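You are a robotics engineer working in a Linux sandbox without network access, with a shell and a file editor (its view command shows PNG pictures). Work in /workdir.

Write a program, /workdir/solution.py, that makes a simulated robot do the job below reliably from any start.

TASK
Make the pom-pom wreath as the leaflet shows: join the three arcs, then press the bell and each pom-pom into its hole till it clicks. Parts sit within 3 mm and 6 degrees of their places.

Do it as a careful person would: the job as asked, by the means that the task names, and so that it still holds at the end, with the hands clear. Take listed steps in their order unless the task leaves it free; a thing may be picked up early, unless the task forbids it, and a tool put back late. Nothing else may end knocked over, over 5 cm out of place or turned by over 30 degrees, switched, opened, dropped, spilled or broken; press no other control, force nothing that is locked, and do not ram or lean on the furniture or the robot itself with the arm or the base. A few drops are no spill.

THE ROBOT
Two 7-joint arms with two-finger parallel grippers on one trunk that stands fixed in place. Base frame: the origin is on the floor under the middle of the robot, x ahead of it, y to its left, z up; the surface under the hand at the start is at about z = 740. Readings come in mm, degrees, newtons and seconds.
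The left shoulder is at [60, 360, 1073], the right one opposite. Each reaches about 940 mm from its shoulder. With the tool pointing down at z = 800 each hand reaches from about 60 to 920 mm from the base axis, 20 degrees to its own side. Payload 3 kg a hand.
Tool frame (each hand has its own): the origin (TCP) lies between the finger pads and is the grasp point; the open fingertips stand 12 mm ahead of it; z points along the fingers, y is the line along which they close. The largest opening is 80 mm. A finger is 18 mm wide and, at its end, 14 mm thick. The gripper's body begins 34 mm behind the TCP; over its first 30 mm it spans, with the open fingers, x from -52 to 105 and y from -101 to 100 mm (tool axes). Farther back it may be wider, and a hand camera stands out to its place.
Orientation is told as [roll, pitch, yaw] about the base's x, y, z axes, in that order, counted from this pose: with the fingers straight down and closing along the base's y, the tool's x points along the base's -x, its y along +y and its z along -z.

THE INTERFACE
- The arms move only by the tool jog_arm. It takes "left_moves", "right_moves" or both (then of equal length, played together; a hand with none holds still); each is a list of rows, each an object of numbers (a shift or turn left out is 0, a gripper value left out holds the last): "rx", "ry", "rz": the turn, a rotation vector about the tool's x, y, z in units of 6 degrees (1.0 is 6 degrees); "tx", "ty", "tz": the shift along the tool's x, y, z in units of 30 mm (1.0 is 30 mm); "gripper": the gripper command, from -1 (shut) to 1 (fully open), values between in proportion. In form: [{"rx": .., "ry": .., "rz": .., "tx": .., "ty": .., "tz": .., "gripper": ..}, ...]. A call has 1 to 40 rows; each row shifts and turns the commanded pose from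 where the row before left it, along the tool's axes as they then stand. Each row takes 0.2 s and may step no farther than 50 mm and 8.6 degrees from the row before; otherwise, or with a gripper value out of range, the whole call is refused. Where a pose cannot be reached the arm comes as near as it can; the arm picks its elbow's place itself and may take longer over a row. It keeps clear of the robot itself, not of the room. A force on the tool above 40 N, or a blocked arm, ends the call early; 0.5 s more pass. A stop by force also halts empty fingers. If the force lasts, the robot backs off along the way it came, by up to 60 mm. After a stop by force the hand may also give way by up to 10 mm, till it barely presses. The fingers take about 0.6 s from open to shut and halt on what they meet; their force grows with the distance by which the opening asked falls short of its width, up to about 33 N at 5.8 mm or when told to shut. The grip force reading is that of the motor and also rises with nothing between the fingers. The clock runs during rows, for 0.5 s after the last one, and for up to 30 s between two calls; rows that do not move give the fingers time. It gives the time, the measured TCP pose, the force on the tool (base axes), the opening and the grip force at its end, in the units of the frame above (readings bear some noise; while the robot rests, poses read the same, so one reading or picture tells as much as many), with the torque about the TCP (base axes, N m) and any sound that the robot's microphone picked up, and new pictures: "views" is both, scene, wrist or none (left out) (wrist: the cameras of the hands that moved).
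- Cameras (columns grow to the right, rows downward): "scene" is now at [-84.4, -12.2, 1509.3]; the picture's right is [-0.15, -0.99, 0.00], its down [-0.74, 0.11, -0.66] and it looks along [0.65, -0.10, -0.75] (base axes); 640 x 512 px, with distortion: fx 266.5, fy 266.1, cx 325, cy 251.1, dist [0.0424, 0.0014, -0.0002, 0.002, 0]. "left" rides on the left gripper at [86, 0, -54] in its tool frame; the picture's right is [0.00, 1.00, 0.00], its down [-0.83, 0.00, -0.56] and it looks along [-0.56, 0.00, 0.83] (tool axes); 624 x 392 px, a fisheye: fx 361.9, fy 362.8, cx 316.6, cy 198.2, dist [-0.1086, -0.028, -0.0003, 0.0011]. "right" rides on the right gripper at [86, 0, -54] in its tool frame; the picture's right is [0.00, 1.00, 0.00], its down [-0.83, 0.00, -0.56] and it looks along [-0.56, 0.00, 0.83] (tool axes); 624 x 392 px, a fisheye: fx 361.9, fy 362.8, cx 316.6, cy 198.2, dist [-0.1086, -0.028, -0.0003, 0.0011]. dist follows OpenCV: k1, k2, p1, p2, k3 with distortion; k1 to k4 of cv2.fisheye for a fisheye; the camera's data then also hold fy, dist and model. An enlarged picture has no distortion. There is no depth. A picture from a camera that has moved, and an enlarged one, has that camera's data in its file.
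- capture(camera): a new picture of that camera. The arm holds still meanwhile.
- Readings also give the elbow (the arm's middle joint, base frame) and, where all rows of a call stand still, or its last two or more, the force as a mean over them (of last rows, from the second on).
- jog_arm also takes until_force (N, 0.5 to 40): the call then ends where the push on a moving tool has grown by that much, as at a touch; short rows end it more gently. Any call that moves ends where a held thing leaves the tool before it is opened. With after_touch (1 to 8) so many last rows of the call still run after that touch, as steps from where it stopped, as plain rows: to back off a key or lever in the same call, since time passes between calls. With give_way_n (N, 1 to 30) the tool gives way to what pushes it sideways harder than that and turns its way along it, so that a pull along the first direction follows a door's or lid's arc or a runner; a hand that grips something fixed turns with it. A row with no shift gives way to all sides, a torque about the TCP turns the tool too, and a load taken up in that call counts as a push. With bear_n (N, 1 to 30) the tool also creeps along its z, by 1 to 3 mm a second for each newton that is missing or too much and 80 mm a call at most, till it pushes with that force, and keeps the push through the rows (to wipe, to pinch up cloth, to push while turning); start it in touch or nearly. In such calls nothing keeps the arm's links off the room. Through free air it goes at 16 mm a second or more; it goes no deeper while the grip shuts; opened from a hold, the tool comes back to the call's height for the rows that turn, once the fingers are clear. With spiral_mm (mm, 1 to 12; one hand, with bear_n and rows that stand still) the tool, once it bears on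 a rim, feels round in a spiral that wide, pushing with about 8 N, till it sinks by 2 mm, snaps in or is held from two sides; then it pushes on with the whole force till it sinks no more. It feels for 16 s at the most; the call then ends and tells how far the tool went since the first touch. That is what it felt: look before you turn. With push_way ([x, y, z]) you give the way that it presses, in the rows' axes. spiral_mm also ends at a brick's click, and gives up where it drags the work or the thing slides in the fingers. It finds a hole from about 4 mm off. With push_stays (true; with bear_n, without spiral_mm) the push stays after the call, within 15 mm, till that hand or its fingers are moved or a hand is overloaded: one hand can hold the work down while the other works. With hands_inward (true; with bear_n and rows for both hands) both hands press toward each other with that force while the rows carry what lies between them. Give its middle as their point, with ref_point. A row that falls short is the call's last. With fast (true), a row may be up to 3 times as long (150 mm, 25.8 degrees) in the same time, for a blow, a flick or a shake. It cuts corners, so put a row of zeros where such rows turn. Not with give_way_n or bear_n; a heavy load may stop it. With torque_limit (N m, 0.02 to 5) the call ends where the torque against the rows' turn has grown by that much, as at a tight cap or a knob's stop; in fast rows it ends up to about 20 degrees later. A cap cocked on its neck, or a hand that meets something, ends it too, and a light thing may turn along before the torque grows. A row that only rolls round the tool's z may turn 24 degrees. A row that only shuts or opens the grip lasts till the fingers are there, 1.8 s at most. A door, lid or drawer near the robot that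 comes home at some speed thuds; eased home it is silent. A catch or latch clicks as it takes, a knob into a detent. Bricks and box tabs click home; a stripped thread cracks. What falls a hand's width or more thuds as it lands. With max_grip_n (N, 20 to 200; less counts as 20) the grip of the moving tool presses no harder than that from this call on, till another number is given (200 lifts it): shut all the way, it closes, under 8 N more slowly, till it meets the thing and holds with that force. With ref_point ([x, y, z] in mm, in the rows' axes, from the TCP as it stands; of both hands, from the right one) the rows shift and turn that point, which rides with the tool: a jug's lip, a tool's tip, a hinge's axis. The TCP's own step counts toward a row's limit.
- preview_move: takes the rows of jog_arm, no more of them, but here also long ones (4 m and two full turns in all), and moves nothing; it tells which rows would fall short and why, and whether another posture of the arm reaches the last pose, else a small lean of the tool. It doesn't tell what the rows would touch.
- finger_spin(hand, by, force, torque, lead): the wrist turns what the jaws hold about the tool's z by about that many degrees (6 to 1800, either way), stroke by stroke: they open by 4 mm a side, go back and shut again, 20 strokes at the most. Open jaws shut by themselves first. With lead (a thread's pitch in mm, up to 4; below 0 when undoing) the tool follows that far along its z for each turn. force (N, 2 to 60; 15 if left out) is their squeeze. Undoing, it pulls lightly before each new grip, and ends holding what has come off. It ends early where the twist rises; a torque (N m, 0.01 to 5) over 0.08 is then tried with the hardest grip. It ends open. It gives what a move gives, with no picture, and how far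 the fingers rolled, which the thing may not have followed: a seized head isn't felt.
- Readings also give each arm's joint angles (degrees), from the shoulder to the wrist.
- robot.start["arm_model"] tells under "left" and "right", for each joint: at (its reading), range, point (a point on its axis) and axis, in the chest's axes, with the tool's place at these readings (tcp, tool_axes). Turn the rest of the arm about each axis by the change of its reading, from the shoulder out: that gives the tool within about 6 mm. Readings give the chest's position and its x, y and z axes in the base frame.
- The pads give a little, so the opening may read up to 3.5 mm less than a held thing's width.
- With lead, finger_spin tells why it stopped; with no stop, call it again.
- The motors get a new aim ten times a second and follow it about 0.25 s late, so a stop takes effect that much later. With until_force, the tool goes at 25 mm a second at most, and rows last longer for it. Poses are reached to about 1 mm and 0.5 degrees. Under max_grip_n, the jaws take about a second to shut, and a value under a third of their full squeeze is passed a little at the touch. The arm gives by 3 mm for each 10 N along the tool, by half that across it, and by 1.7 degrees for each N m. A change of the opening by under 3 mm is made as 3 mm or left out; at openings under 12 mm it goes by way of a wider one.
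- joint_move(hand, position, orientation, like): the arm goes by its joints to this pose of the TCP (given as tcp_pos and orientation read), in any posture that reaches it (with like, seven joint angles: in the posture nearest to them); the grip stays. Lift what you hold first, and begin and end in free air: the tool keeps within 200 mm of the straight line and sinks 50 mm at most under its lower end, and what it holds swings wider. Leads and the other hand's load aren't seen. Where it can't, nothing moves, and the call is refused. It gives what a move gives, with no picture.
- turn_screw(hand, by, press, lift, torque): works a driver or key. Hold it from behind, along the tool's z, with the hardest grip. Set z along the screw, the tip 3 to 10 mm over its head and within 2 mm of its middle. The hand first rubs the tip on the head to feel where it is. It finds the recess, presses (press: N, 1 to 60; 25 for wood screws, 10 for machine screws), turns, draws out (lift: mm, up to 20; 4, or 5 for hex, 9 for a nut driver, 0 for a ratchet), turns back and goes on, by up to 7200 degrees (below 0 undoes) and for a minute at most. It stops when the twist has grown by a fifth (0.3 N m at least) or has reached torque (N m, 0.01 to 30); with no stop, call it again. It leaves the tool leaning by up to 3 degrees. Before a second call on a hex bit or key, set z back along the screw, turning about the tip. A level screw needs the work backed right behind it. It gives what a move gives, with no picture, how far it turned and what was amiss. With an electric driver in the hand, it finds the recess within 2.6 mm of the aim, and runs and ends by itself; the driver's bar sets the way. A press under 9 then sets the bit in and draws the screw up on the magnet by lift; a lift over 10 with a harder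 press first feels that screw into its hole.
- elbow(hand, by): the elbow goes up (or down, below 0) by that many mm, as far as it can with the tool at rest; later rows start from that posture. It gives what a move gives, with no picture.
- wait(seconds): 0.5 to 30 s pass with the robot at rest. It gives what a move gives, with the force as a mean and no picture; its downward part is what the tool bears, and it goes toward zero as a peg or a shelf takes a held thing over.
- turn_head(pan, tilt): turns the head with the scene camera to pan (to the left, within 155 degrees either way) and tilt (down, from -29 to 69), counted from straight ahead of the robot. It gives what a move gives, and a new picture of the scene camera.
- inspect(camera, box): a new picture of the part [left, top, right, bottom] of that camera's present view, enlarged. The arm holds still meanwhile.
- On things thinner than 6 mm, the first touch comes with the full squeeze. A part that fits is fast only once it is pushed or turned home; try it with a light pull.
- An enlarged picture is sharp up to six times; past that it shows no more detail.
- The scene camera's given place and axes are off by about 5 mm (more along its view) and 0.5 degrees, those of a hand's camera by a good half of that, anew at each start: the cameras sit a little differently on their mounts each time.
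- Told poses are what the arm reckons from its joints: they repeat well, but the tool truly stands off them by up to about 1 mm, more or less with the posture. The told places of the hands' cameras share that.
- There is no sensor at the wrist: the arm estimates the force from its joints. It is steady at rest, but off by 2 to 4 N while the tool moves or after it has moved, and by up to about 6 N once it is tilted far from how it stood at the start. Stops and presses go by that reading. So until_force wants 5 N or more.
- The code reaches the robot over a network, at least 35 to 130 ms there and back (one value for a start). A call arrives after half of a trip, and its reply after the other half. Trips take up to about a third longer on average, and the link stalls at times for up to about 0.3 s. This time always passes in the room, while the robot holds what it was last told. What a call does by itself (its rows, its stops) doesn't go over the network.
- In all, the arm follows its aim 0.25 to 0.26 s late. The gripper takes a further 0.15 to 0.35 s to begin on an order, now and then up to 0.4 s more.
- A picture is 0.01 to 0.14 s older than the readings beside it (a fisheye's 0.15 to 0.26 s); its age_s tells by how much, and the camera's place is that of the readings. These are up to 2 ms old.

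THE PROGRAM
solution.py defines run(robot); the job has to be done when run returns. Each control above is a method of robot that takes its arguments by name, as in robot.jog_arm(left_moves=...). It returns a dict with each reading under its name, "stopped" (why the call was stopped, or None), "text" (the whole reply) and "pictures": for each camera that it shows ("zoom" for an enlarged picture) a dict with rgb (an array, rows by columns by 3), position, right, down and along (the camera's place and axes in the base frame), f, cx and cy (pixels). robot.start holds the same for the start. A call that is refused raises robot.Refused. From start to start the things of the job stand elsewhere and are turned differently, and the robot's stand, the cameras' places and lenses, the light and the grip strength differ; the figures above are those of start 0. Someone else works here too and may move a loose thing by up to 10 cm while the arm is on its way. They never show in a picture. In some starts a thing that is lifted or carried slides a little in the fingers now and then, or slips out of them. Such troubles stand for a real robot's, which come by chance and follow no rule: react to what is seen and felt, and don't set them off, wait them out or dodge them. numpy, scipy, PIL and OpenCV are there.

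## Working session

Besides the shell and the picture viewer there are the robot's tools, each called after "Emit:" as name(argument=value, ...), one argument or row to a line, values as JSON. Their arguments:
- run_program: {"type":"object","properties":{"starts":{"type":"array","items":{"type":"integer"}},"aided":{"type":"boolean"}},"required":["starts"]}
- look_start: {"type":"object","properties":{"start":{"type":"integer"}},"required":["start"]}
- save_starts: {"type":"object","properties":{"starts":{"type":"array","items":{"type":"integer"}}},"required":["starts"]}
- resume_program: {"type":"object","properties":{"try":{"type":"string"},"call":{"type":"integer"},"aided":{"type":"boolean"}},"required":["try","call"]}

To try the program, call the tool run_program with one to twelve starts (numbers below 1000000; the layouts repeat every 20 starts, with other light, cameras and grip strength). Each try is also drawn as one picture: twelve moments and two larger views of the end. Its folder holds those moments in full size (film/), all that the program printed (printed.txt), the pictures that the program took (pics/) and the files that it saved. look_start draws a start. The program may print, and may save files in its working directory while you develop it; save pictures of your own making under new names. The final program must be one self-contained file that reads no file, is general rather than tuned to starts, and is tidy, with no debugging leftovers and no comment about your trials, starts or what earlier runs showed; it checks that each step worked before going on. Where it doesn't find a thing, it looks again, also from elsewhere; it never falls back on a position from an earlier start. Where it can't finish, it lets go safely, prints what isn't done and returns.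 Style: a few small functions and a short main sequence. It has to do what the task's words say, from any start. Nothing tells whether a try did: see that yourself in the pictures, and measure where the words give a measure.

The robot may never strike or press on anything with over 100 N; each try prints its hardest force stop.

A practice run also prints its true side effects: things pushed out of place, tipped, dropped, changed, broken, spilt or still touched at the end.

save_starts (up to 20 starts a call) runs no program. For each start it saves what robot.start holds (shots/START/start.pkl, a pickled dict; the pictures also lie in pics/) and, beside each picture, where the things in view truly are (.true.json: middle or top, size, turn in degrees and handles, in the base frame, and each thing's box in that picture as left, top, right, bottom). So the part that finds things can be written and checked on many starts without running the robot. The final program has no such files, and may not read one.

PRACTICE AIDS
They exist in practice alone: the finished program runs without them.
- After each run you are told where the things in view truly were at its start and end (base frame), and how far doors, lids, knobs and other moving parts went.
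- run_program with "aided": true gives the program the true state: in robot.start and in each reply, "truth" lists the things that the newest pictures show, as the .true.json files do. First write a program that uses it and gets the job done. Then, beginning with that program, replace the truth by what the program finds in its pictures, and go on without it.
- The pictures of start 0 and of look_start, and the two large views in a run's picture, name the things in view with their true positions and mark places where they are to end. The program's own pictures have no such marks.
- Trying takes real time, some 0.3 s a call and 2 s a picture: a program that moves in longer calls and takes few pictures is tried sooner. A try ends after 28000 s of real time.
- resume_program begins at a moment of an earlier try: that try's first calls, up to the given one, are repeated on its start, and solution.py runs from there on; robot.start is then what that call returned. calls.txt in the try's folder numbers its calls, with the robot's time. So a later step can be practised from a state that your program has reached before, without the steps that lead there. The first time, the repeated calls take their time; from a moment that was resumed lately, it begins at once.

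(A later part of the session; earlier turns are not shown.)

```bash
cd /workdir && cat s1_base.py s2_survey.py
```

```text
"""Make the pom-pom wreath: join the three arcs, then press in the bell and the pom-poms.

The hand cameras survey the table and are calibrated on the drilled holes. A bell or pom-pom
lies on its side, so one hand pinches its peg and the other takes the ball along the peg's
axis and presses it home. Lengths are in mm and angles in degrees, in the base frame.
"""
from contextlib import suppress
from dataclasses import dataclass, field, replace
from functools import cache, partial
from itertools import islice, product

import cv2
import numpy as np
from scipy import ndimage
from scipy.cluster.hierarchy import fclusterdata
from scipy.optimize import least_squares
from scipy.spatial.transform import Rotation

# The kit. An arc's own frame has its origin in the ring's middle and its x axis through the
# arc's middle; the tab is at +60 degrees and the socket at -60.
TABLE, ARC_TOP, BLOCK_TOP = 740.0, 752.0, 762.0
INNER, HOLE_CIRCLE, OUTER = 66.0, 88.0, 110.0
ARC_HOLES = (45, 15, -15, -45)
LOOP_ANGLE, LOOP_AT, LOOP_RADIUS = -15, 119.0, 11.0
BLOCK_SIZE = (185.0, 120.0)
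RADIUS = {"bell": 17.5, "red": 20.0, "green": 20.0, "white": 20.0}
FLUFF = 1.4  # a pom-pom looks that much bigger than it is to the fingers
NAME = {"bell": "bell", "red": "red pom-pom", "green": "green pom-pom", "white": "white pom-pom"}
COLLAR, PEG = 3.0, 12.0  # how far their ends stand out from the ball
PEG_WIDTH, SEAT_DEPTH = 5.5, PEG - COLLAR
BLUNT = 0.7  # a peg looks that much shorter than it is
# The leaflet's steps 4 to 7; the holes are counted round the ring from the one at the loop.
LEAFLET = (("bell", (0,)), ("red", (4, 8)), ("green", (2, 6, 10)), ("white", (1, 3, 5, 7, 9, 11)))

HANDS = ("left", "right")
SIDE = {"left": 1, "right": -1}
OTHER = {"left": "right", "right": "left"}
X, Y, UP = np.eye(3)


class Setback(Exception):
    """A step did not work; it may be tried again."""


# ---------------------------------------------------------------- geometry

def unit(vector):
    return vector / np.linalg.norm(vector, axis=-1, keepdims=True)


def heading(angle):
    """The level unit vector(s) at that angle from the x axis."""
    angle = np.radians(angle)
    return np.stack([np.cos(angle), np.sin(angle), np.zeros_like(angle)], -1)


def bearing(vector):
    return np.degrees(np.arctan2(vector[..., 1], vector[..., 0]))


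def wrapped(angle):
    return (angle + 180) % 360 - 180


def level_distance(a, b):
    return np.linalg.norm((a - b)[..., :2], axis=-1)


def at_height(point, z):
    return np.array([point[0], point[1], z], float)


def turn(vector):
    """The rotation matrix of a rotation vector in degrees."""
    return Rotation.from_rotvec(vector, degrees=True).as_matrix()


def tool_axes(yaw, pitch=0.0, roll=0.0):
    """Axes (columns) of a tool that points down; a positive pitch raises its camera."""
    return turn(UP * yaw) @ np.diag([-1.0, 1.0, -1.0]) @ turn(Y * pitch) @ turn(X * roll)


@dataclass
class Pose:
    at: np.ndarray
    axes: np.ndarray

    def shifted(self, shift):
        return Pose(self.at + shift, self.axes)

    def backed(self, distance):
        return self.shifted(-distance * self.axes[:, 2])

    def angle_to(self, other):
        return np.degrees(Rotation.from_matrix(self.axes.T @ other.axes).magnitude())

    def to_base(self, points):
        return self.at + points @ self.axes.T

    def to_tool(self, points):
        return (points - self.at) @ self.axes

    def inverse(self):
        return Pose(self.to_tool(np.zeros(3)), self.axes.T)

    def __matmul__(self, other):
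        return Pose(self.to_base(other.at), self.axes @ other.axes)


@dataclass(eq=False)
class Ball:
    """The bell or a pom-pom; peg is the way its peg points, once that has been seen."""
    kind: str
    at: np.ndarray
    peg: np.ndarray = field(default_factory=lambda: np.zeros(3))
    peg_is_sure: bool = False
    evidence: np.ndarray = 0.0
    sightings: list = field(default_factory=list)

    @property
    def radius(self):
        return RADIUS[self.kind]

    @property
    def tip(self):
        return self.at + self.peg * (self.radius + PEG)

    def moved_by(self, pose):
        return Ball(self.kind, pose.to_base(self.at), pose.axes @ self.peg, self.peg_is_sure)

    def outline(self, margin=0):
        return self.at + (self.radius + margin) * heading(np.arange(0, 360, 20))

    def spheres(self):
        """Middles and radii of spheres that cover the ball and its peg."""
        return [(self.at, self.radius)] + [(self.at + self.peg * (self.radius + out), 5.0) for out in (2, 8)]


@dataclass(eq=False)
class Arc:
    """One arc, or several that are joined on at the first one's tab."""
    centre: np.ndarray
    angle: float
    count: int = 1
    has_loop: bool = False

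    @property
    def frame(self):
        return Pose(self.centre, turn(UP * self.angle))

    def set_frame(self, frame):
        self.centre, self.angle = at_height(frame.at, ARC_TOP), float(bearing(frame.axes[:, 0]))

    def next_arc(self):
        return Arc(self.centre, self.angle + 120 * self.count)

    def point(self, angle, radius=HOLE_CIRCLE):
        return self.centre + np.asarray(radius)[..., None] * heading(self.angle + np.asarray(angle))

    def holes(self):
        return self.point([a + 120 * i for i in range(self.count) for a in ARC_HOLES])

    def hole(self, k):
        return self.point(LOOP_ANGLE + 30 * k)

    def outline(self):
        end = 120 * self.count - 60
        sweep = np.linspace(-60, end, 24 * self.count)
        parts = [self.point(sweep, OUTER), self.point(sweep[::-1], INNER)]
        if self.count < 3:
            parts.insert(1, self.point([end, end + 7, end + 8, end], [95, 99, 79, 81]))
            parts.append(self.point([-60, -52, -53, -60], [81, 79, 99, 95]))
        return np.vstack(parts)

    def loop(self, radius=LOOP_RADIUS):
        return self.point(LOOP_ANGLE, LOOP_AT) + radius * heading(np.arange(0, 360, 30))


# ---------------------------------------------------------------- pictures

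@dataclass
class Camera:
    """What is learnt of a hand camera: how it sits off its told place, and the table's colour."""
    shift: np.ndarray = field(default_factory=lambda: np.zeros(3))
    twist: np.ndarray = field(default_factory=lambda: np.zeros(3))
    grey: np.ndarray = field(default_factory=lambda: np.ones(3))


def unclipped(rgb):
    """Brightly lit wood overexposes the red; its green and blue tell what it would have been."""
    red, green, blue = np.moveaxis(rgb + np.float32(3), -1, 0)
    return np.dstack([np.where(red > 245, np.maximum(red, green * (green / blue) ** 0.6), red), green, blue])


class View:
    """A hand camera's picture, with the fingers that stand in it masked out."""

    def __init__(self, picture, camera, fingers=()):
        self.picture, self.camera = picture, camera
        self.told_axes = unit(np.array([picture[k] for k in ("right", "down", "along")], float))
        self.rgb = unclipped(picture["rgb"])
        self.clear = np.ones(self.rgb.shape[:2], np.uint8)
        for corners in fingers:
            cv2.fillConvexPoly(self.clear, cv2.convexHull(self.project(corners).astype(np.int32)), 0)

    @property
    def at(self):
        return self.picture["position"] + self.camera.shift @ self.told_axes

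    @property
    def axes(self):
        return turn(self.camera.twist).T @ self.told_axes

    def project(self, points):
        p = self.picture
        x, y, z = np.moveaxis((points - self.at) @ self.axes.T, -1, 0)
        off = np.hypot(x, y) + 1e-9
        angle = np.minimum(np.arctan2(off, z), 1.3)
        if p.get("model") == "fisheye":
            scale = angle * np.polyval([*p["dist"][::-1], 1], angle ** 2) / off
        else:
            scale = np.tan(angle) / off
        return np.stack([p["f"] * x * scale + p["cx"], p.get("fy", p["f"]) * y * scale + p["cy"]], -1)

    def sample(self, points):
        """The white-balanced colours at a grid of points, and which of the points are in view."""
        pixels = self.project(points).astype(np.float32)
        rgb = cv2.remap(self.rgb, pixels, None, cv2.INTER_LINEAR, borderMode=cv2.BORDER_REPLICATE)
        seen = cv2.remap(self.clear, pixels, None, cv2.INTER_NEAREST) > 0
        seen &= unit(points - self.at) @ self.axes[2] > np.cos(np.radians(58))
        return rgb / self.camera.grey.astype(np.float32), seen


def grid(middle, half, step, across=X, along=Y):
    ticks = np.arange(-half, half + step / 2, step)
    return middle + ticks[:, None, None] * across + ticks[None, :, None] * along


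def disc(radius):
    ticks = np.arange(-int(radius), int(radius) + 1)
    return (np.hypot(ticks[:, None], ticks) <= radius).astype(np.uint8)


def ramp(values, low, high):
    return np.clip((values - low) / (high - low), 0, 1)


def tints(rgb):
    """How much redder than blue, and than green, each colour is."""
    logs = np.log(rgb)
    return logs[..., 0] - logs[..., 2], logs[..., 0] - logs[..., 1]


def appearance(rgb, seen):
    """Four layers: the two tints, the log brightness, and fine texture (a lone edge has little)."""
    logs = np.log(rgb.mean(-1) + 10)
    fine = cv2.GaussianBlur(logs, (0, 0), 0.8) - cv2.GaussianBlur(logs, (0, 0), 2)
    spread = np.clip(cv2.GaussianBlur(abs(fine), (0, 0), 1.5) * 4000, 0, 255).astype(np.uint8)
    smooth = cv2.GaussianBlur(rgb, (0, 0), 0.8)
    bright = np.log(smooth[..., 1] / np.median(rgb[seen, 1]))
    return np.array([*tints(smooth), bright, cv2.medianBlur(spread, 7) / 4000], np.float32)


def is_wood(warm, red):
    return (warm > 0.27) & (red > 0.1 * warm) & (red < 0.75 * warm)


def ball_masks(layers, step):
    """Where the appearance layers look like each kind of ball."""
    warm, red, bright, rough = layers
    levels = np.clip(128 + 100 * bright, 0, 255).astype(np.uint8)
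    glare = levels > cv2.medianBlur(levels, 2 * int(50 / step) + 1) + 18.0
    pale = (warm < 0.27) & (abs(red) < 0.12) & (bright > np.where(rough > 0.025, -0.7, -0.2))
    return {"bell": (warm > 0.85) & (red < 0.7) & (bright > -0.9),
            "red": (red > 1.0) & (rough > 0.008),
            "green": (red < -0.5) & (rough > 0.008),
            "white": pale & ((warm > 0.03) | glare)}


def dark_spots(rgb, seen, step):
    """Grid places (fractional indices) of the drilled holes in a picture of the wood's plane."""
    bright = cv2.GaussianBlur(rgb[..., 0], (0, 0), 0.3 / step)
    dark = 1 - bright / cv2.morphologyEx(bright, cv2.MORPH_CLOSE, disc(5.5 / step))
    wood = is_wood(*tints(rgb)) & seen
    _, _, stats, middles = cv2.connectedComponentsWithStats(((dark > 0.25) & seen).astype(np.uint8))
    rim = heading(np.arange(0, 360, 20))[:, :2] * 5.5 / step
    reach = int(5 / step)
    ticks = np.arange(-reach, reach + 1)
    spots = []
    for (_, _, *sides, area), middle in zip(stats, middles[:, ::-1]):
        if not (14 <= area * step ** 2 <= 55 and 4 <= min(sides) * step and max(sides) * step <= 9.5):
            continue
        if ndimage.map_coordinates(wood, (middle + rim).T, order=0).mean() < 0.9:
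            continue
        i, j = np.rint(middle).astype(int)
        weight = ramp(dark[i - reach:i + reach + 1, j - reach:j + reach + 1], 0.15, 0.35)
        if weight.shape == (len(ticks), len(ticks)):
            weight = weight * disc(reach)
            spots.append([i + weight.sum(1) @ ticks / weight.sum(), j + weight.sum(0) @ ticks / weight.sum()])
    return np.reshape(spots, (-1, 2))


def find_holes(view, plane):
    """The holes that a view shows, as points of a plane grid."""
    across, along = plane[1, 0] - plane[0, 0], plane[0, 1] - plane[0, 0]
    spots = dark_spots(*view.sample(plane), np.linalg.norm(across))
    return plane[0, 0] + spots @ np.array([across, along])


# ---------------------------------------------------------------- the survey of the table

MAP_CORNER, MAP_SHAPE, CELL = np.array([160.0, -780.0, 0.0]), (450, 780), 2.0


def table_plane(z, step=CELL):
    rows, columns = (np.arange(n * CELL / step) * step for n in MAP_SHAPE)
    return MAP_CORNER + UP * z + rows[:, None, None] * X + columns[None, :, None] * Y


def to_cells(points):
    return (points - MAP_CORNER)[..., :2] / CELL


def paint(canvas, outline, value=1):
    corners = np.rint(to_cells(outline)[:, ::-1] * 16).astype(np.int32)
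    return cv2.fillPoly(canvas, [corners], value, shift=4)


def learn_greys(views):
    """The table fills most of the survey: its colour is each camera's white balance."""
    plane = table_plane(TABLE, 8.0)
    for camera in {id(view.camera): view.camera for view in views}.values():
        samples = [view.sample(plane) for view in views if view.camera is camera]
        colours = np.vstack([rgb[seen] for rgb, seen in samples])
        grey = np.exp(np.median(np.log(colours / colours[:, 1:2]), axis=0))
        camera.grey = camera.grey * grey


def calibrate(views):
    """Find how the hand cameras sit on their mounts, from holes that show in several views."""
    cameras = list({id(view.camera): view.camera for view in views}.values())
    found = [find_holes(view, table_plane((ARC_TOP + BLOCK_TOP) / 2, 1.0)) for view in views]
    points = np.vstack(found)
    if len(points) < 30:
        raise Setback("too few holes show to calibrate the cameras")
    in_view = np.repeat(np.arange(len(views)), [len(holes) for holes in found])
    groups = fclusterdata(points[:, :2], 14, "distance")
    shared = np.bincount(groups)[groups] > 1
    points, in_view = points[shared], in_view[shared]
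    hole = np.unique(groups[shared], return_inverse=True)[1]
    of_camera = np.array([view.camera is cameras[1] for view in views], int)[in_view]
    told_axes = np.array([view.told_axes for view in views])[in_view]
    told_at = np.array([view.picture["position"] for view in views])[in_view]
    rays = np.array([views[v].axes @ (p - views[v].at) for v, p in zip(in_view, points)])

    def misfit(values, height_slack):
        shifts, twists, sways, holes = np.split(values.reshape(-1, 3), [2, 4, 4 + len(views)])
        ways = Rotation.from_rotvec(twists[of_camera], degrees=True).apply(rays)
        ways = np.einsum("nji,nj->ni", told_axes, ways)
        gaps = holes[hole] - told_at - sways[in_view] - np.einsum("nji,nj->ni", told_axes, shifts[of_camera])
        misses = gaps[:, :2] - ways[:, :2] * gaps[:, 2:] / ways[:, 2:]
        heights = np.minimum(abs(holes[:, 2] - ARC_TOP), abs(holes[:, 2] - BLOCK_TOP))
        return np.concatenate([misses.ravel() / 0.2, shifts.ravel() / 4, twists.ravel() / 0.3,
                               sways.ravel() / 0.5, heights / height_slack])

    means = [points[hole == i].mean(0) for i in range(hole.max() + 1)]
    values = np.concatenate([np.zeros(3 * (4 + len(views))), np.ravel(means)])
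    for height_slack in (30, 0.5):
        values = least_squares(misfit, values, loss="soft_l1", args=(height_slack,), max_nfev=40).x
    for i, camera in enumerate(cameras):
        camera.shift, camera.twist = values.reshape(-1, 3)[[i, 2 + i]]


def fuse(views, z, tint_limit):
    """The views' mean appearance on a level plane, against the table's; and where it was seen."""
    plane = table_plane(z, CELL / 2)
    total, weights = np.zeros((4,) + MAP_SHAPE), np.zeros(MAP_SHAPE)
    for view in views:
        rgb, seen = view.sample(plane)
        layers = appearance(rgb, seen)[:, ::2, ::2]
        layers[:2] = np.clip(layers[:2], -tint_limit, tint_limit)
        nearness = (view.at[2] - z) / np.linalg.norm(plane[::2, ::2] - view.at, axis=-1)
        weight = cv2.erode(seen[::2, ::2].astype(np.uint8), disc(4)) * nearness ** 4
        total += weight * layers
        weights += weight
    mean = total / (weights + 1e-9)
    mean[:3] -= np.median(mean[:3, (weights > 0.3) & (mean[3] < 0.006)], axis=1)[:, None, None]
    return mean, weights > 0.01


def match(mask, kernel):
    return cv2.filter2D(mask.astype(np.float32), -1, kernel.astype(np.float32), borderType=cv2.BORDER_CONSTANT)


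def spot_balls(layers):
    """The round patches of each kind, each with a score of up to 1."""
    for kind, mask in ball_masks(layers, CELL).items():
        core = disc((RADIUS[kind] - 4) / CELL)
        rim = disc(33 / CELL) - np.pad(disc(27 / CELL), 3)
        score = cv2.GaussianBlur(match(mask, core / core.sum()) - match(mask, rim / rim.sum()), (0, 0), 1.5)
        for cell in np.argwhere((score > 0.55) & (score == cv2.dilate(score, disc(28 / CELL)))):
            yield score[tuple(cell)], Ball(kind, at_height(MAP_CORNER[:2] + CELL * cell, 760))


def opened(mask, radius):
    return cv2.morphologyEx(mask.astype(np.uint8), cv2.MORPH_OPEN, disc(radius / CELL)) > 0


def closed(mask, radius):
    return cv2.morphologyEx(mask.astype(np.uint8), cv2.MORPH_CLOSE, disc(radius / CELL)) > 0


def depth_in(mask):
    return CELL * cv2.distanceTransform(mask.astype(np.uint8), cv2.DIST_L2, 5)


def grown(mask, margin):
    return cv2.dilate(mask.astype(np.uint8), disc(margin / CELL)) > 0


def footprint(outlines, shape=MAP_SHAPE):
    canvas = np.zeros(shape, np.uint8)
    for outline in outlines:
        paint(canvas, outline)
    return canvas > 0


def fit_shapes(wood, hidden, outline_of, angles, least):
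    """Places and angles at which a shape covers wood and has little wood round it, best first."""
    reach = int(135 / CELL)
    middle = MAP_CORNER + CELL * reach * (X + Y)
    best, best_angle = np.zeros(MAP_SHAPE), np.zeros(MAP_SHAPE)
    for angle in angles:
        inside = footprint([outline_of(middle, angle)], (2 * reach + 1,) * 2)
        border = grown(inside, 12) & ~grown(inside, 4)
        score = match(np.where(hidden, 0.8, wood), inside / inside.sum())
        score -= match(wood & ~hidden, border / border.sum())
        best_angle[score > best] = angle
        best = np.maximum(best, score)
    taken = np.zeros(MAP_SHAPE, bool)
    peaks = np.argwhere((best > least) & (best == cv2.dilate(best, disc(3))))
    for cell in sorted(map(tuple, peaks), key=lambda cell: -best[cell]):
        place = at_height(MAP_CORNER[:2] + CELL * np.array(cell), ARC_TOP)
        inside = footprint([outline_of(place, best_angle[cell])])
        if taken[inside].mean() < 0.25:
            taken |= inside
            yield place, best_angle[cell]


def block_outline(middle, angle):
    corners = np.array([[1, 1], [1, -1], [-1, -1], [-1, 1]]) * BLOCK_SIZE / 2
    return middle + corners @ heading([angle, angle + 90])


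def spot_arcs(wood, hidden, count):
    """Arcs, or runs of that many joined arcs, best first."""
    def arc_round(middle, angle):
        return Arc(middle - 35 * (3 - count) * heading(angle + 60 * (count - 1)), angle, count)

    angles = range(0, 360, 2) if count < 3 else [0]
    for fit in fit_shapes(wood, hidden, lambda *place: arc_round(*place).outline(), angles, 0.62):
        yield arc_round(*fit)


def spot_ring(scene, wood, red, hidden, balls):
    """Find the joined arcs again; the loop and the seated balls tell how they are turned."""
    def likeness(ring):
        seated = [min([20] + [level_distance(ball.at, ring.hole(k)) for ball in balls if ball.kind == kind])
                  for k, kind in scene.filled.items()]
        return (height_at(red, ring.loop(8)).mean() + 3 * height_at(wood | hidden, ring.holes()).mean()
                - sum(seated) / 40 - abs(wrapped(ring.angle - scene.ring.angle)) / 900)

    fit = next(spot_arcs(wood, hidden, scene.ring.count), scene.ring)
    turns = range(0, 360, 120 if fit.count < 3 else 1)
    return max((replace(fit, angle=fit.angle + by, has_loop=True) for by in turns), key=likeness)


def foreign_heights(foreign, paper):
    """A guess at what else stands on the table: it rises steeply inward, a leaflet from its foot."""
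    rows = np.arange(MAP_SHAPE[0])[:, None]
    behind_foot = CELL * (rows - np.maximum.accumulate(np.where(paper, 0, rows)))
    return TABLE + np.minimum(2 * np.maximum(depth_in(foreign), behind_foot) + 10 * foreign, 275)


@dataclass
class Scene:
    """What is known of the table. The ring is the hanger arc with what is joined to it so far."""
    fixed: np.ndarray = None
    blocks: list = field(default_factory=list)
    arcs: list = field(default_factory=list)
    balls: list = field(default_factory=list)
    ring: Arc = None
    site: Arc = None
    filled: dict = field(default_factory=dict)
    unclicked: list = field(default_factory=list)
    doubted: list = field(default_factory=list)
    failed_grips: list = field(default_factory=list)

    def is_doubted(self, ball):
        """Whether a close look has found nothing where the survey shows this ball."""
        return any(other.kind == ball.kind and level_distance(other.at, ball.at) < 10 for other in self.doubted)

    def all_arcs(self):
        return self.arcs + [self.ring] * (self.ring is not None)

    def seated(self):
        return [Ball(kind, self.ring.hole(k) + UP * (RADIUS[kind] + 1), -UP) for k, kind in self.filled.items()]

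    def still_loose(self, kind):
        return len(dict(LEAFLET)[kind]) - list(self.filled.values()).count(kind)

    def wood_heights(self, without=()):
        heights = np.full(MAP_SHAPE, TABLE)
        for arc in self.all_arcs():
            if arc not in without:
                heights[footprint([arc.outline()] + [arc.loop()] * arc.has_loop)] = ARC_TOP
        heights[footprint(self.blocks)] = BLOCK_TOP
        return heights

    def heights(self, without=()):
        heights = np.maximum(self.fixed, self.wood_heights(without))
        for ball in self.balls + self.seated():
            if ball not in without:
                for centre, radius in ball.spheres():
                    raise_dome(heights, centre, radius)
        return heights


def raise_dome(heights, centre, radius):
    cells = np.argwhere(disc(radius / CELL + 1)) - int(radius / CELL + 1) + np.rint(to_cells(centre)).astype(int)
    cells = np.clip(cells, 0, np.array(MAP_SHAPE) - 1)
    rise = radius ** 2 - (CELL * np.linalg.norm(cells - to_cells(centre), axis=1)) ** 2
    np.maximum.at(heights, tuple(cells[rise > 0].T), centre[2] + np.sqrt(rise[rise > 0]))


def height_at(heights, points):
    cells = np.clip(np.rint(to_cells(points)).astype(int), 0, np.array(MAP_SHAPE) - 1)
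    return heights[..., cells[..., 0], cells[..., 1]]


def map_wood(scene, high, low, balls):
    hidden = footprint(ball.outline(2) for ball in balls)
    blocks = fit_shapes(closed(is_wood(*high[:2]), 4), hidden, block_outline, range(0, 180, 2), 0.74)
    scene.blocks = [block_outline(*fit) for fit in islice(blocks, 2)]
    red = low[1] > 0.35
    wood = closed(is_wood(*low[:2]) & ~red, 4) & ~footprint(scene.blocks)
    joined = scene.ring.count if scene.ring and scene.ring.count > 1 else 0
    scene.ring = scene.site = spot_ring(scene, wood, red & ~hidden, hidden, balls) if joined else None
    if joined:
        wood &= ~grown(footprint([scene.ring.outline()]), 2)
    scene.arcs = list(islice(spot_arcs(wood, hidden, 1), 3 - joined))
    for arc in scene.arcs:
        arc.has_loop = not joined and bool(height_at(red & ~hidden, arc.loop(8)).mean() > 0.2)


def map_balls(scene, views, patches, busy):
    """Keep the patches that the single views bear out; near a leaflet or another kit that takes more views."""
    under = scene.wood_heights()
    crowded = opened(closed(busy & ~grown(under > TABLE, 16), 10), 40)

    def trust(ball):
        remote = height_at(crowded, ball.at) or abs(ball.at[1]) > 590 or not 330 < ball.at[0] < 920
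        return len(ball.sightings) + ball.peg_is_sure - 2 * remote

    balls = [ball for _, ball in patches if all(level_distance(ball.at, other.at) > 22 for other in scene.seated())]
    for ball in balls:
        ball.at[2] = height_at(under, ball.at) + ball.radius
        study_ball(ball, views, scene)
    balls = sorted((ball for ball in balls if trust(ball) > 0), key=lambda ball: (scene.is_doubted(ball), -trust(ball)))
    scene.balls = [ball for kind in RADIUS
                   for ball in [ball for ball in balls if ball.kind == kind][:scene.still_loose(kind)]]


def map_foreign(scene, coloured, textured, pale):
    """What is neither bare table nor of the kit; a leaflet may show by its print alone."""
    known = (scene.wood_heights() > TABLE) | footprint(ball.outline(2) for ball in scene.balls + scene.seated())
    bulky = opened(coloured & ~known, 25) | opened(closed((coloured | textured) & ~grown(known, 20), 22), 40) & ~known
    paper = ndimage.binary_fill_holes(closed(opened(closed(bulky & pale, 10), 14), 40))
    scene.fixed = foreign_heights(bulky | opened(coloured & ~grown(known, 14), 8), paper)


def map_table(views, scene):
    """Fill the scene anew from a survey; only the record of what has been assembled is kept."""
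    high, _ = fuse(views, BLOCK_TOP, 3.0)
    low, seen = fuse(views, (TABLE + ARC_TOP) / 2, 0.5)
    warm, red, bright, rough = low
    coloured = (abs(warm) > 0.09) | (abs(red) > 0.07) | (bright < -0.6) | ~seen
    patches = list(spot_balls(high))
    map_wood(scene, high, low, [ball for score, ball in patches if score > 0.7])
    map_balls(scene, views, patches, coloured | (rough > 0.01) | (bright > 0.45))
    map_foreign(scene, coloured, rough > 0.008, (warm < 0.3) & (bright > -0.5))
```

```bash
cd /workdir && cat s3_close.py s4_rig.py
```

```text
# ---------------------------------------------------------------- close looks

ARC_FRAME_HOLES = HOLE_CIRCLE * heading(np.array([a + 120 * i for i in range(3) for a in ARC_HOLES]))


def fit_frame(view, frame, count, reach=12.0, tilt_slack=0.3, height_slack=1.0):
    """Refine the frame of an arc, or of joined ones, by its holes; also gives which of them show."""
    holes = ARC_FRAME_HOLES[:4 * count]
    middle = frame.to_base(holes.mean(0))
    found = find_holes(view, grid(middle, 130, 0.4, frame.axes[:, 0], frame.axes[:, 1]))
    gaps = np.linalg.norm(frame.to_base(holes)[:, None] - found, axis=-1)
    shown = np.flatnonzero((gaps < reach).any(1))
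    if not len(shown):
        return frame, shown
    rays = unit(found[gaps[shown].argmin(1)] - view.at)
    pivot = frame.to_base(holes[shown].mean(0))

    def moved(values):
        spin = turn(values[3:])
        return Pose(pivot + values[:3] + spin @ (frame.at - pivot), spin @ frame.axes)

    def misfit(values):
        misses = np.cross(moved(values).to_base(holes[shown]) - view.at, rays)
        return np.concatenate([misses.ravel() / 0.15, values / [5, 5, height_slack, tilt_slack, tilt_slack, 3]])

    fit = least_squares(misfit, np.zeros(6), loss="soft_l1")
    misses = np.linalg.norm(fit.fun[:-6].reshape(-1, 3), axis=1) * 0.15
    return moved(fit.x), shown[misses < 1.2]


def facing(view, middle, half, step):
    """A grid round a point that stands square to the line of sight, and the grid's axes."""
    ray = unit(middle - view.at)
    across = unit(np.cross(view.axes[1], ray))
    axes = np.array([across, np.cross(ray, across), ray])
    return grid(middle, half, step, *axes[:2]), axes


def patch(view, middle, half):
    """The appearance round a point at one pixel a millimetre, what is in view, and the axes."""
    plane, axes = facing(view, middle, half, 0.5)
    rgb, seen = view.sample(plane)
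    seen = seen[::2, ::2]
    if seen.mean() < 0.2:
        return np.zeros((4,) + seen.shape, np.float32), seen, axes
    return appearance(cv2.GaussianBlur(rgb, (0, 0), 0.7)[::2, ::2], seen), seen, axes


def peak_of(score):
    """Where a smooth score peaks, between the pixels, counted from the middle."""
    near = score > score.max() - 0.3 * (score.max() - np.median(score))
    labels = ndimage.label(near)[0]
    weight = (score - score[near].min() + 1e-6) * (labels == labels.flat[score.argmax()])
    return np.array(ndimage.center_of_mass(weight ** 2)) - len(score) // 2


def speckles(view, plane):
    """How speckled a view is on a fine grid; edges and lines count for little."""
    logs = cv2.GaussianBlur(np.log(view.sample(plane)[0].mean(-1) + 10), (0, 0), 0.6)
    return np.sqrt(abs(cv2.cornerMinEigenVal(logs, 5)))


def sight_ball(view, ball, reach):
    """The point, at the ball's distance, at which a view shows a ball of its kind; or None."""
    layers, seen, axes = patch(view, ball.at, reach + 32)
    masks = [ball_masks(layers, 1.0)[ball.kind] & seen]
    if ball.kind == "white":  # from near by, its speckles tell it from paper
        masks.append(masks[0] & (speckles(view, facing(view, ball.at, reach + 32, 0.5)[0])[::2, ::2] > 0.014))
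    core, rim = disc(ball.radius - 3), disc(30) - np.pad(disc(25), 5)
    shown = match(seen, core / core.sum())
    scores = [match(mask, core / core.sum()) / (shown + 0.01) - match(mask, rim) / (match(seen, rim) + 1)
              for mask in masks]
    score = max(((score * (shown > 0.6))[32:-32, 32:-32] for score in scores), key=np.max)
    if score.max() < 0.58:
        return None
    return centre_on_outline(view, replace(ball, at=ball.at + peak_of(score) @ axes[:2]), 5)


def centre_on_outline(view, ball, reach):
    """The point near a ball's middle round which a view shows an outline of its size."""
    layers, seen, axes = patch(view, ball.at, reach + 27)
    contrast = outline_contrast(layers, seen, ball.radius + FLUFF * (ball.kind != "bell"))
    return ball.at + peak_of(contrast[27:-27, 27:-27]) @ axes[:2]


def sight_held_ball(view, ball):
    """The point at which a view shows a ball in the other hand; there only its speckles tell a white one."""
    if ball.kind != "white":
        return centre_on_outline(view, ball, 12)
    step = 0.5
    plane, axes = facing(view, ball.at, 39, step)
    speckle = speckles(view, plane)
    speckled = ramp(speckle / np.median(speckle[58:-58, 58:-58]), 0.3, 0.6)
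    core = np.pad(disc(44), 10)
    rim = disc(54) - core
    score = match(speckled, core / core.sum() - 0.5 * rim / rim.sum())
    return ball.at + step * peak_of(score[54:-54, 54:-54]) @ axes[:2]


def outline_contrast(layers, seen, radius):
    """For each middle, how clearly a circle of that radius parts two different appearances."""
    ticks = np.arange(-26, 27)
    off, sector = np.hypot(ticks[:, None], ticks), np.arctan2(ticks[:, None], ticks) // (np.pi / 8)
    step = (off - radius) * np.exp(-(off - radius) ** 2 / 4)
    features = np.dstack([layers[0] / 0.03, layers[1] / 0.03, layers[2] / 0.3, layers[3] / 0.025])
    contrast = np.zeros(seen.shape)
    for i in range(-8, 8):
        inner, outer = (np.maximum(sign * step, 0) * (sector == i) for sign in (-1, 1))
        jump = np.linalg.norm(match(features, inner / inner.sum() - outer / outer.sum()), axis=-1)
        contrast += np.log1p(jump) * (match(~seen, inner + outer) < 0.1)
    return contrast


def nearest_to_rays(sightings, height):
    """The point nearest to the lines of sight, drawn lightly to a likely height."""
    rows, wanted = [0.4 * UP], [[0.4 * height]]
    for origin, point, weight in sightings:
        ray = unit(point - origin)
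        rows.append(weight * (np.eye(3) - np.outer(ray, ray)))
        wanted.append(rows[-1] @ origin)
    return np.linalg.lstsq(np.vstack(rows), np.concatenate(wanted), rcond=None)[0]


def spread_ways(count=1100):
    """Directions spread evenly over the sphere, but for those a resting peg cannot take."""
    rise = 1 - (2 * np.arange(count) + 1) / count
    ways = heading(np.arange(count) * 137.508) * np.sqrt(1 - rise ** 2)[:, None] + rise[:, None] * UP
    return ways[rise > -0.75]


PEG_WAYS = spread_ways()


def peg_cover(pixels, ways, radius, distance):
    """Which pixels round a ball its collar and peg cover, for each way; all in the axes of a patch."""
    side, away = np.hypot(ways[:, :1], ways[:, 1:2]) + 1e-6, ways[:, 2:]
    along, across = ways[:, :2] / side @ pixels.T, ways[:, [1, 0]] * np.float32([1, -1]) / side @ pixels.T
    covered = np.zeros(along.shape, bool)
    for root, end, half in ((radius - 1.5, radius + COLLAR, 6.8), (radius, radius + PEG, 2.9)):
        scale = distance / (distance + end * away)
        chord = (half * scale) ** 2 - across ** 2
        bulge = np.sqrt(abs(chord)) * abs(away + end / distance * side ** 2)
        covered |= (chord > 0) & (along > root * side * scale - bulge) & (along < end * side * scale + bulge)
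    return covered & ((away < 0) | (np.hypot(*pixels.T) > radius))


def peg_evidence(view, ball, wood, ways=PEG_WAYS):
    """How much of the wood colour round a ball a peg would explain, for each of the ways."""
    layers, seen, axes = patch(view, ball.at, 36)
    plane, _ = facing(view, ball.at, 36, 1.0)
    off = np.linalg.norm(plane - ball.at, axis=-1)
    behind = np.zeros(seen.shape, bool)
    for z in (TABLE + 1, ARC_TOP - 5, ARC_TOP, BLOCK_TOP):
        reach = (z - view.at[2]) / np.minimum(plane[..., 2:] - view.at[2], -1)
        behind |= height_at(wood, view.at + reach * (plane - view.at)) >= z
    masks = ball_masks(layers, 1.0)
    evidence = np.where(is_wood(*layers[:2]), ~behind | (off < ball.radius - 1), -0.7)
    evidence[(masks["red"] | masks["green"] | masks["bell"]) & (off > ball.radius + 2)] = 0
    if ball.kind == "bell":  # its rim and the haloes of its glints have the tint of wood
        inside = off < ball.radius + 2
        brass = inside & (layers[0] > 0.95)
        glint = grown(layers[2] > np.median(layers[2][inside]) + 0.6, 3 * CELL)
        evidence[inside & (glint | (evidence > 0) & ~opened((evidence > 0) & ~brass, 2 * CELL))] = 0
        evidence[brass] = -0.7
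    telling = seen & (evidence != 0) & (off < 37)
    pixels = (plane[telling] - ball.at) @ axes[:2].T
    distance = float(np.linalg.norm(ball.at - view.at))
    return peg_cover(np.float32(pixels), np.float32(ways @ axes.T), ball.radius, distance) @ evidence[telling]


def settle_peg(ball):
    """The peg's likeliest way from all evidence so far; it is sure if no other way comes close."""
    best = ball.evidence.max()
    likely = ball.evidence > best - max(0.15 * best, 6)
    near = likely & (PEG_WAYS @ PEG_WAYS[ball.evidence.argmax()] > np.cos(np.radians(16)))
    ball.peg = unit((ball.evidence[near] - ball.evidence[likely].min() + 1) @ PEG_WAYS[near])
    ball.peg_is_sure = bool(best > 20 and near.sum() >= 0.9 * likely.sum())


def add_sighting(ball, view, point, scene):
    """Add a view, which shows the ball at that point, to what is known of its place and its peg."""
    wood = scene.wood_heights()
    weight = (330 / np.linalg.norm(point - view.at)) ** 2
    ball.sightings.append((view.at, point, weight))
    ball.at = nearest_to_rays(ball.sightings, height_at(wood, point) + ball.radius)
    seen = replace(ball, at=view.at + unit(point - view.at) * np.linalg.norm(ball.at - view.at))
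    ball.evidence = ball.evidence + weight * peg_evidence(view, seen, cv2.dilate(wood, disc(2)))
    settle_peg(ball)


def observe(ball, view, scene):
    """Take in a close look at a ball, which may have moved a little; tells whether it shows the ball."""
    point = sight_ball(view, ball, 30)
    if point is None:
        return False
    if np.linalg.norm(point - ball.at) > 6:
        ball.sightings, ball.evidence = [], 0.0
    add_sighting(ball, view, point, scene)
    return True


def study_ball(ball, views, scene):
    """Refine a ball's place and find its peg, from those of the survey's nearest views that agree."""
    views = [view for view in views if view.sample(grid(ball.at, 30, 15))[1].all()]
    for view in sorted(views, key=lambda view: np.linalg.norm(view.at - ball.at))[:4]:
        point = sight_ball(view, ball, 14)
        if point is not None and (not ball.sightings or np.linalg.norm(point - ball.at) < 7):
            add_sighting(ball, view, point, scene)


def find_tip(view, ball):
    """The point at which a view shows the end of a held ball's peg against the bare table; or None."""
    step = 0.25
    plane, axes = facing(view, ball.tip, 17, step)
    rgb, seen = view.sample(plane)
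    wood = is_wood(*tints(cv2.GaussianBlur(rgb, (0, 0), 1.5))) & seen
    *sideways, away = axes @ ball.peg
    outward = unit(np.array(sideways))
    pixels = grid(np.zeros(3), 7, step)[..., :2]
    along, across = pixels @ outward, pixels @ [-outward[1], outward[0]]
    off = np.hypot(np.maximum(along, 0) / max(abs(away), 0.3), across) - PEG_WIDTH / 2
    edge = off * np.exp(-off ** 2 / 2) * (along > -2.5)
    inner, outer = np.maximum(-edge, 0), np.maximum(edge, 0)
    score = match(wood, inner / inner.sum() - outer / outer.sum())[28:-28, 28:-28]
    if score.max() < 0.6:
        return None
    return ball.tip + (peak_of(np.maximum(score, 0.7 * score.max())) * step + BLUNT * outward) @ axes[:2]


# ---------------------------------------------------------------- the robot

ROW_SHIFT, ROW_TURN, MOST_ROWS = 48.0, 8.2, 40
CAMERA_AT = np.array([86.0, 0.0, -54.0])
ELBOW_ON_TOP = [-23, -8, 0, 140, 45, 77, -135]  # the joint angles of a parked arm


def shoulder(hand):
    return np.array([60.0, 360.0 * SIDE[hand], 1073.0])


def lean_and_yaw(hand, pose):
    """The tool's lean as a rotation vector, its yaw, and the yaw at which the wrist is mid-range."""
    along = pose.axes[:, 2]
    axis = np.cross(along, UP)
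    lean = axis / (np.linalg.norm(axis) + 1e-9) * np.degrees(np.arccos(np.clip(-along[2], -1, 1)))
    easiest = bearing(pose.at - shoulder(hand)) - 45 * SIDE[hand]
    yaw = bearing(-(turn(lean).T @ pose.axes)[:, 0])
    return lean, easiest + wrapped(yaw - easiest), easiest


def poses_between(hand, start, end, step=ROW_SHIFT):
    """Poses one row apart on a straight line; the yaw goes the way round that the wrist can."""
    (lean, yaw, _), (last_lean, last_yaw, _) = lean_and_yaw(hand, start), lean_and_yaw(hand, end)
    swing = np.linalg.norm(last_lean - lean)
    angle = np.hypot(abs(last_yaw - yaw) + 0.4 * swing, swing)
    count = int(np.ceil(max(np.linalg.norm(end.at - start.at) / step, angle / ROW_TURN, 1)))
    return [Pose(start.at + share * (end.at - start.at),
                 turn(lean + share * (last_lean - lean)) @ tool_axes(yaw + share * (last_yaw - yaw)))
            for share in np.arange(1, count + 1) / count]


def row_between(start, end):
    spin = Rotation.from_matrix(start.axes.T @ end.axes).as_rotvec(degrees=True)
    return dict(zip(("tx", "ty", "tz", "rx", "ry", "rz"), map(float, [*start.to_tool(end.at) / 30, *spin / 6])))


def finger_corners(pose, opening):
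    """The corners of boxes round the pad and the shank of each finger."""
    boxes = (((-2, 17), (-6, 15)), ((-2, 30), (-36, 0)))
    return [pose.to_base(np.array([[x, side * (opening / 2 + y), z] for x, y, z in product((-12, 12), *box)]))
            for side in (1, -1) for box in boxes]


class Rig:
    """Moves the hands, works the grips and takes pictures."""

    def __init__(self, robot):
        self.robot, self.state = robot, robot.start
        self.aim = {hand: self.pose(hand) for hand in HANDS}
        self.cameras = {hand: Camera() for hand in HANDS}
        self.load = dict.fromkeys(HANDS)
        self.sounds = ""

    def pose(self, hand):
        angles = Rotation.from_euler("xyz", self.state[hand + "_orientation"], degrees=True)
        return Pose(np.array(self.state[hand + "_tcp_pos"], float), angles.as_matrix() @ tool_axes(0))

    def opening(self, hand):
        return self.state[hand + "_grip_width"]

    def push(self, hand):
        return self.state[hand + "_ft_force"][2]

    def strayed(self, hand):
        """How far the upper arm is rolled; the elbow wanders as the arm works."""
        return abs(self.state[hand + "_joint angles"][2])

    def unwind(self, hand):
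        with suppress(self.robot.Refused):
            self.state = self.robot.joint_move(hand=hand, position=self.state[hand + "_tcp_pos"],
                                               orientation=self.state[hand + "_orientation"], like=ELBOW_ON_TOP)
            self.aim[hand] = self.pose(hand)

    def jog(self, rows, **options):
        try:
            self.state = self.robot.jog_arm(**{hand + "_moves": moves for hand, moves in rows.items()}, **options)
        except self.robot.Refused as refusal:
            self.aim.update({hand: self.pose(hand) for hand in rows})
            raise Setback(f"a move was refused: {refusal}") from None
        self.sounds += "".join(line for line in self.state["text"].splitlines() if line.startswith("heard"))
        if self.state["stopped"]:
            self.aim.update({hand: self.pose(hand) for hand in rows})
        return not self.state["stopped"]

    def try_move(self, paths, opening=None, rest=0, step=ROW_SHIFT, **options):
        """Take each hand through its poses; tells whether they got there without a stop."""
        rows = {}
        for hand, path in paths.items():
            poses = [self.aim[hand]]
            for goal in path:
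                poses += poses_between(hand, poses[-1], goal, step)
            rows[hand] = [row_between(*pair) for pair in zip(poses, poses[1:])]
            self.aim[hand] = poses[-1]
        for hand, width in (opening or {}).items():
            rows[hand][0]["gripper"] = width / 40 - 1
        count = max(map(len, rows.values())) + rest
        rows = {hand: moves + [{}] * (count - len(moves)) for hand, moves in rows.items()}
        return all(self.jog({hand: moves[first:first + MOST_ROWS] for hand, moves in rows.items()}, **options)
                   for first in range(0, count, MOST_ROWS))

    def move(self, paths, **options):
        if not self.try_move(paths, **options):
            raise Setback(f"the arm was stopped: {self.state['stopped']}")
        for hand in paths:
            if np.linalg.norm(self.pose(hand).at - self.aim[hand].at) > 20:
                self.aim[hand] = self.pose(hand)
                raise Setback(f"the {hand} hand fell short")

    def grip(self, hand, opening):
        """Open or shut the fingers; gives the opening that they came to."""
        self.jog({hand: [{"gripper": opening / 40 - 1}]})
        return self.opening(hand)

    def look(self, *hands):
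        """Let hands come to rest in free air and take a picture from each."""
        self.jog({hand: [{}] * 2 for hand in hands}, views="wrist")
        self.aim.update({hand: self.pose(hand) for hand in hands})
        return [View(self.state["pictures"][hand], self.cameras[hand],
                     finger_corners(self.pose(hand), self.opening(hand))) for hand in hands]
```

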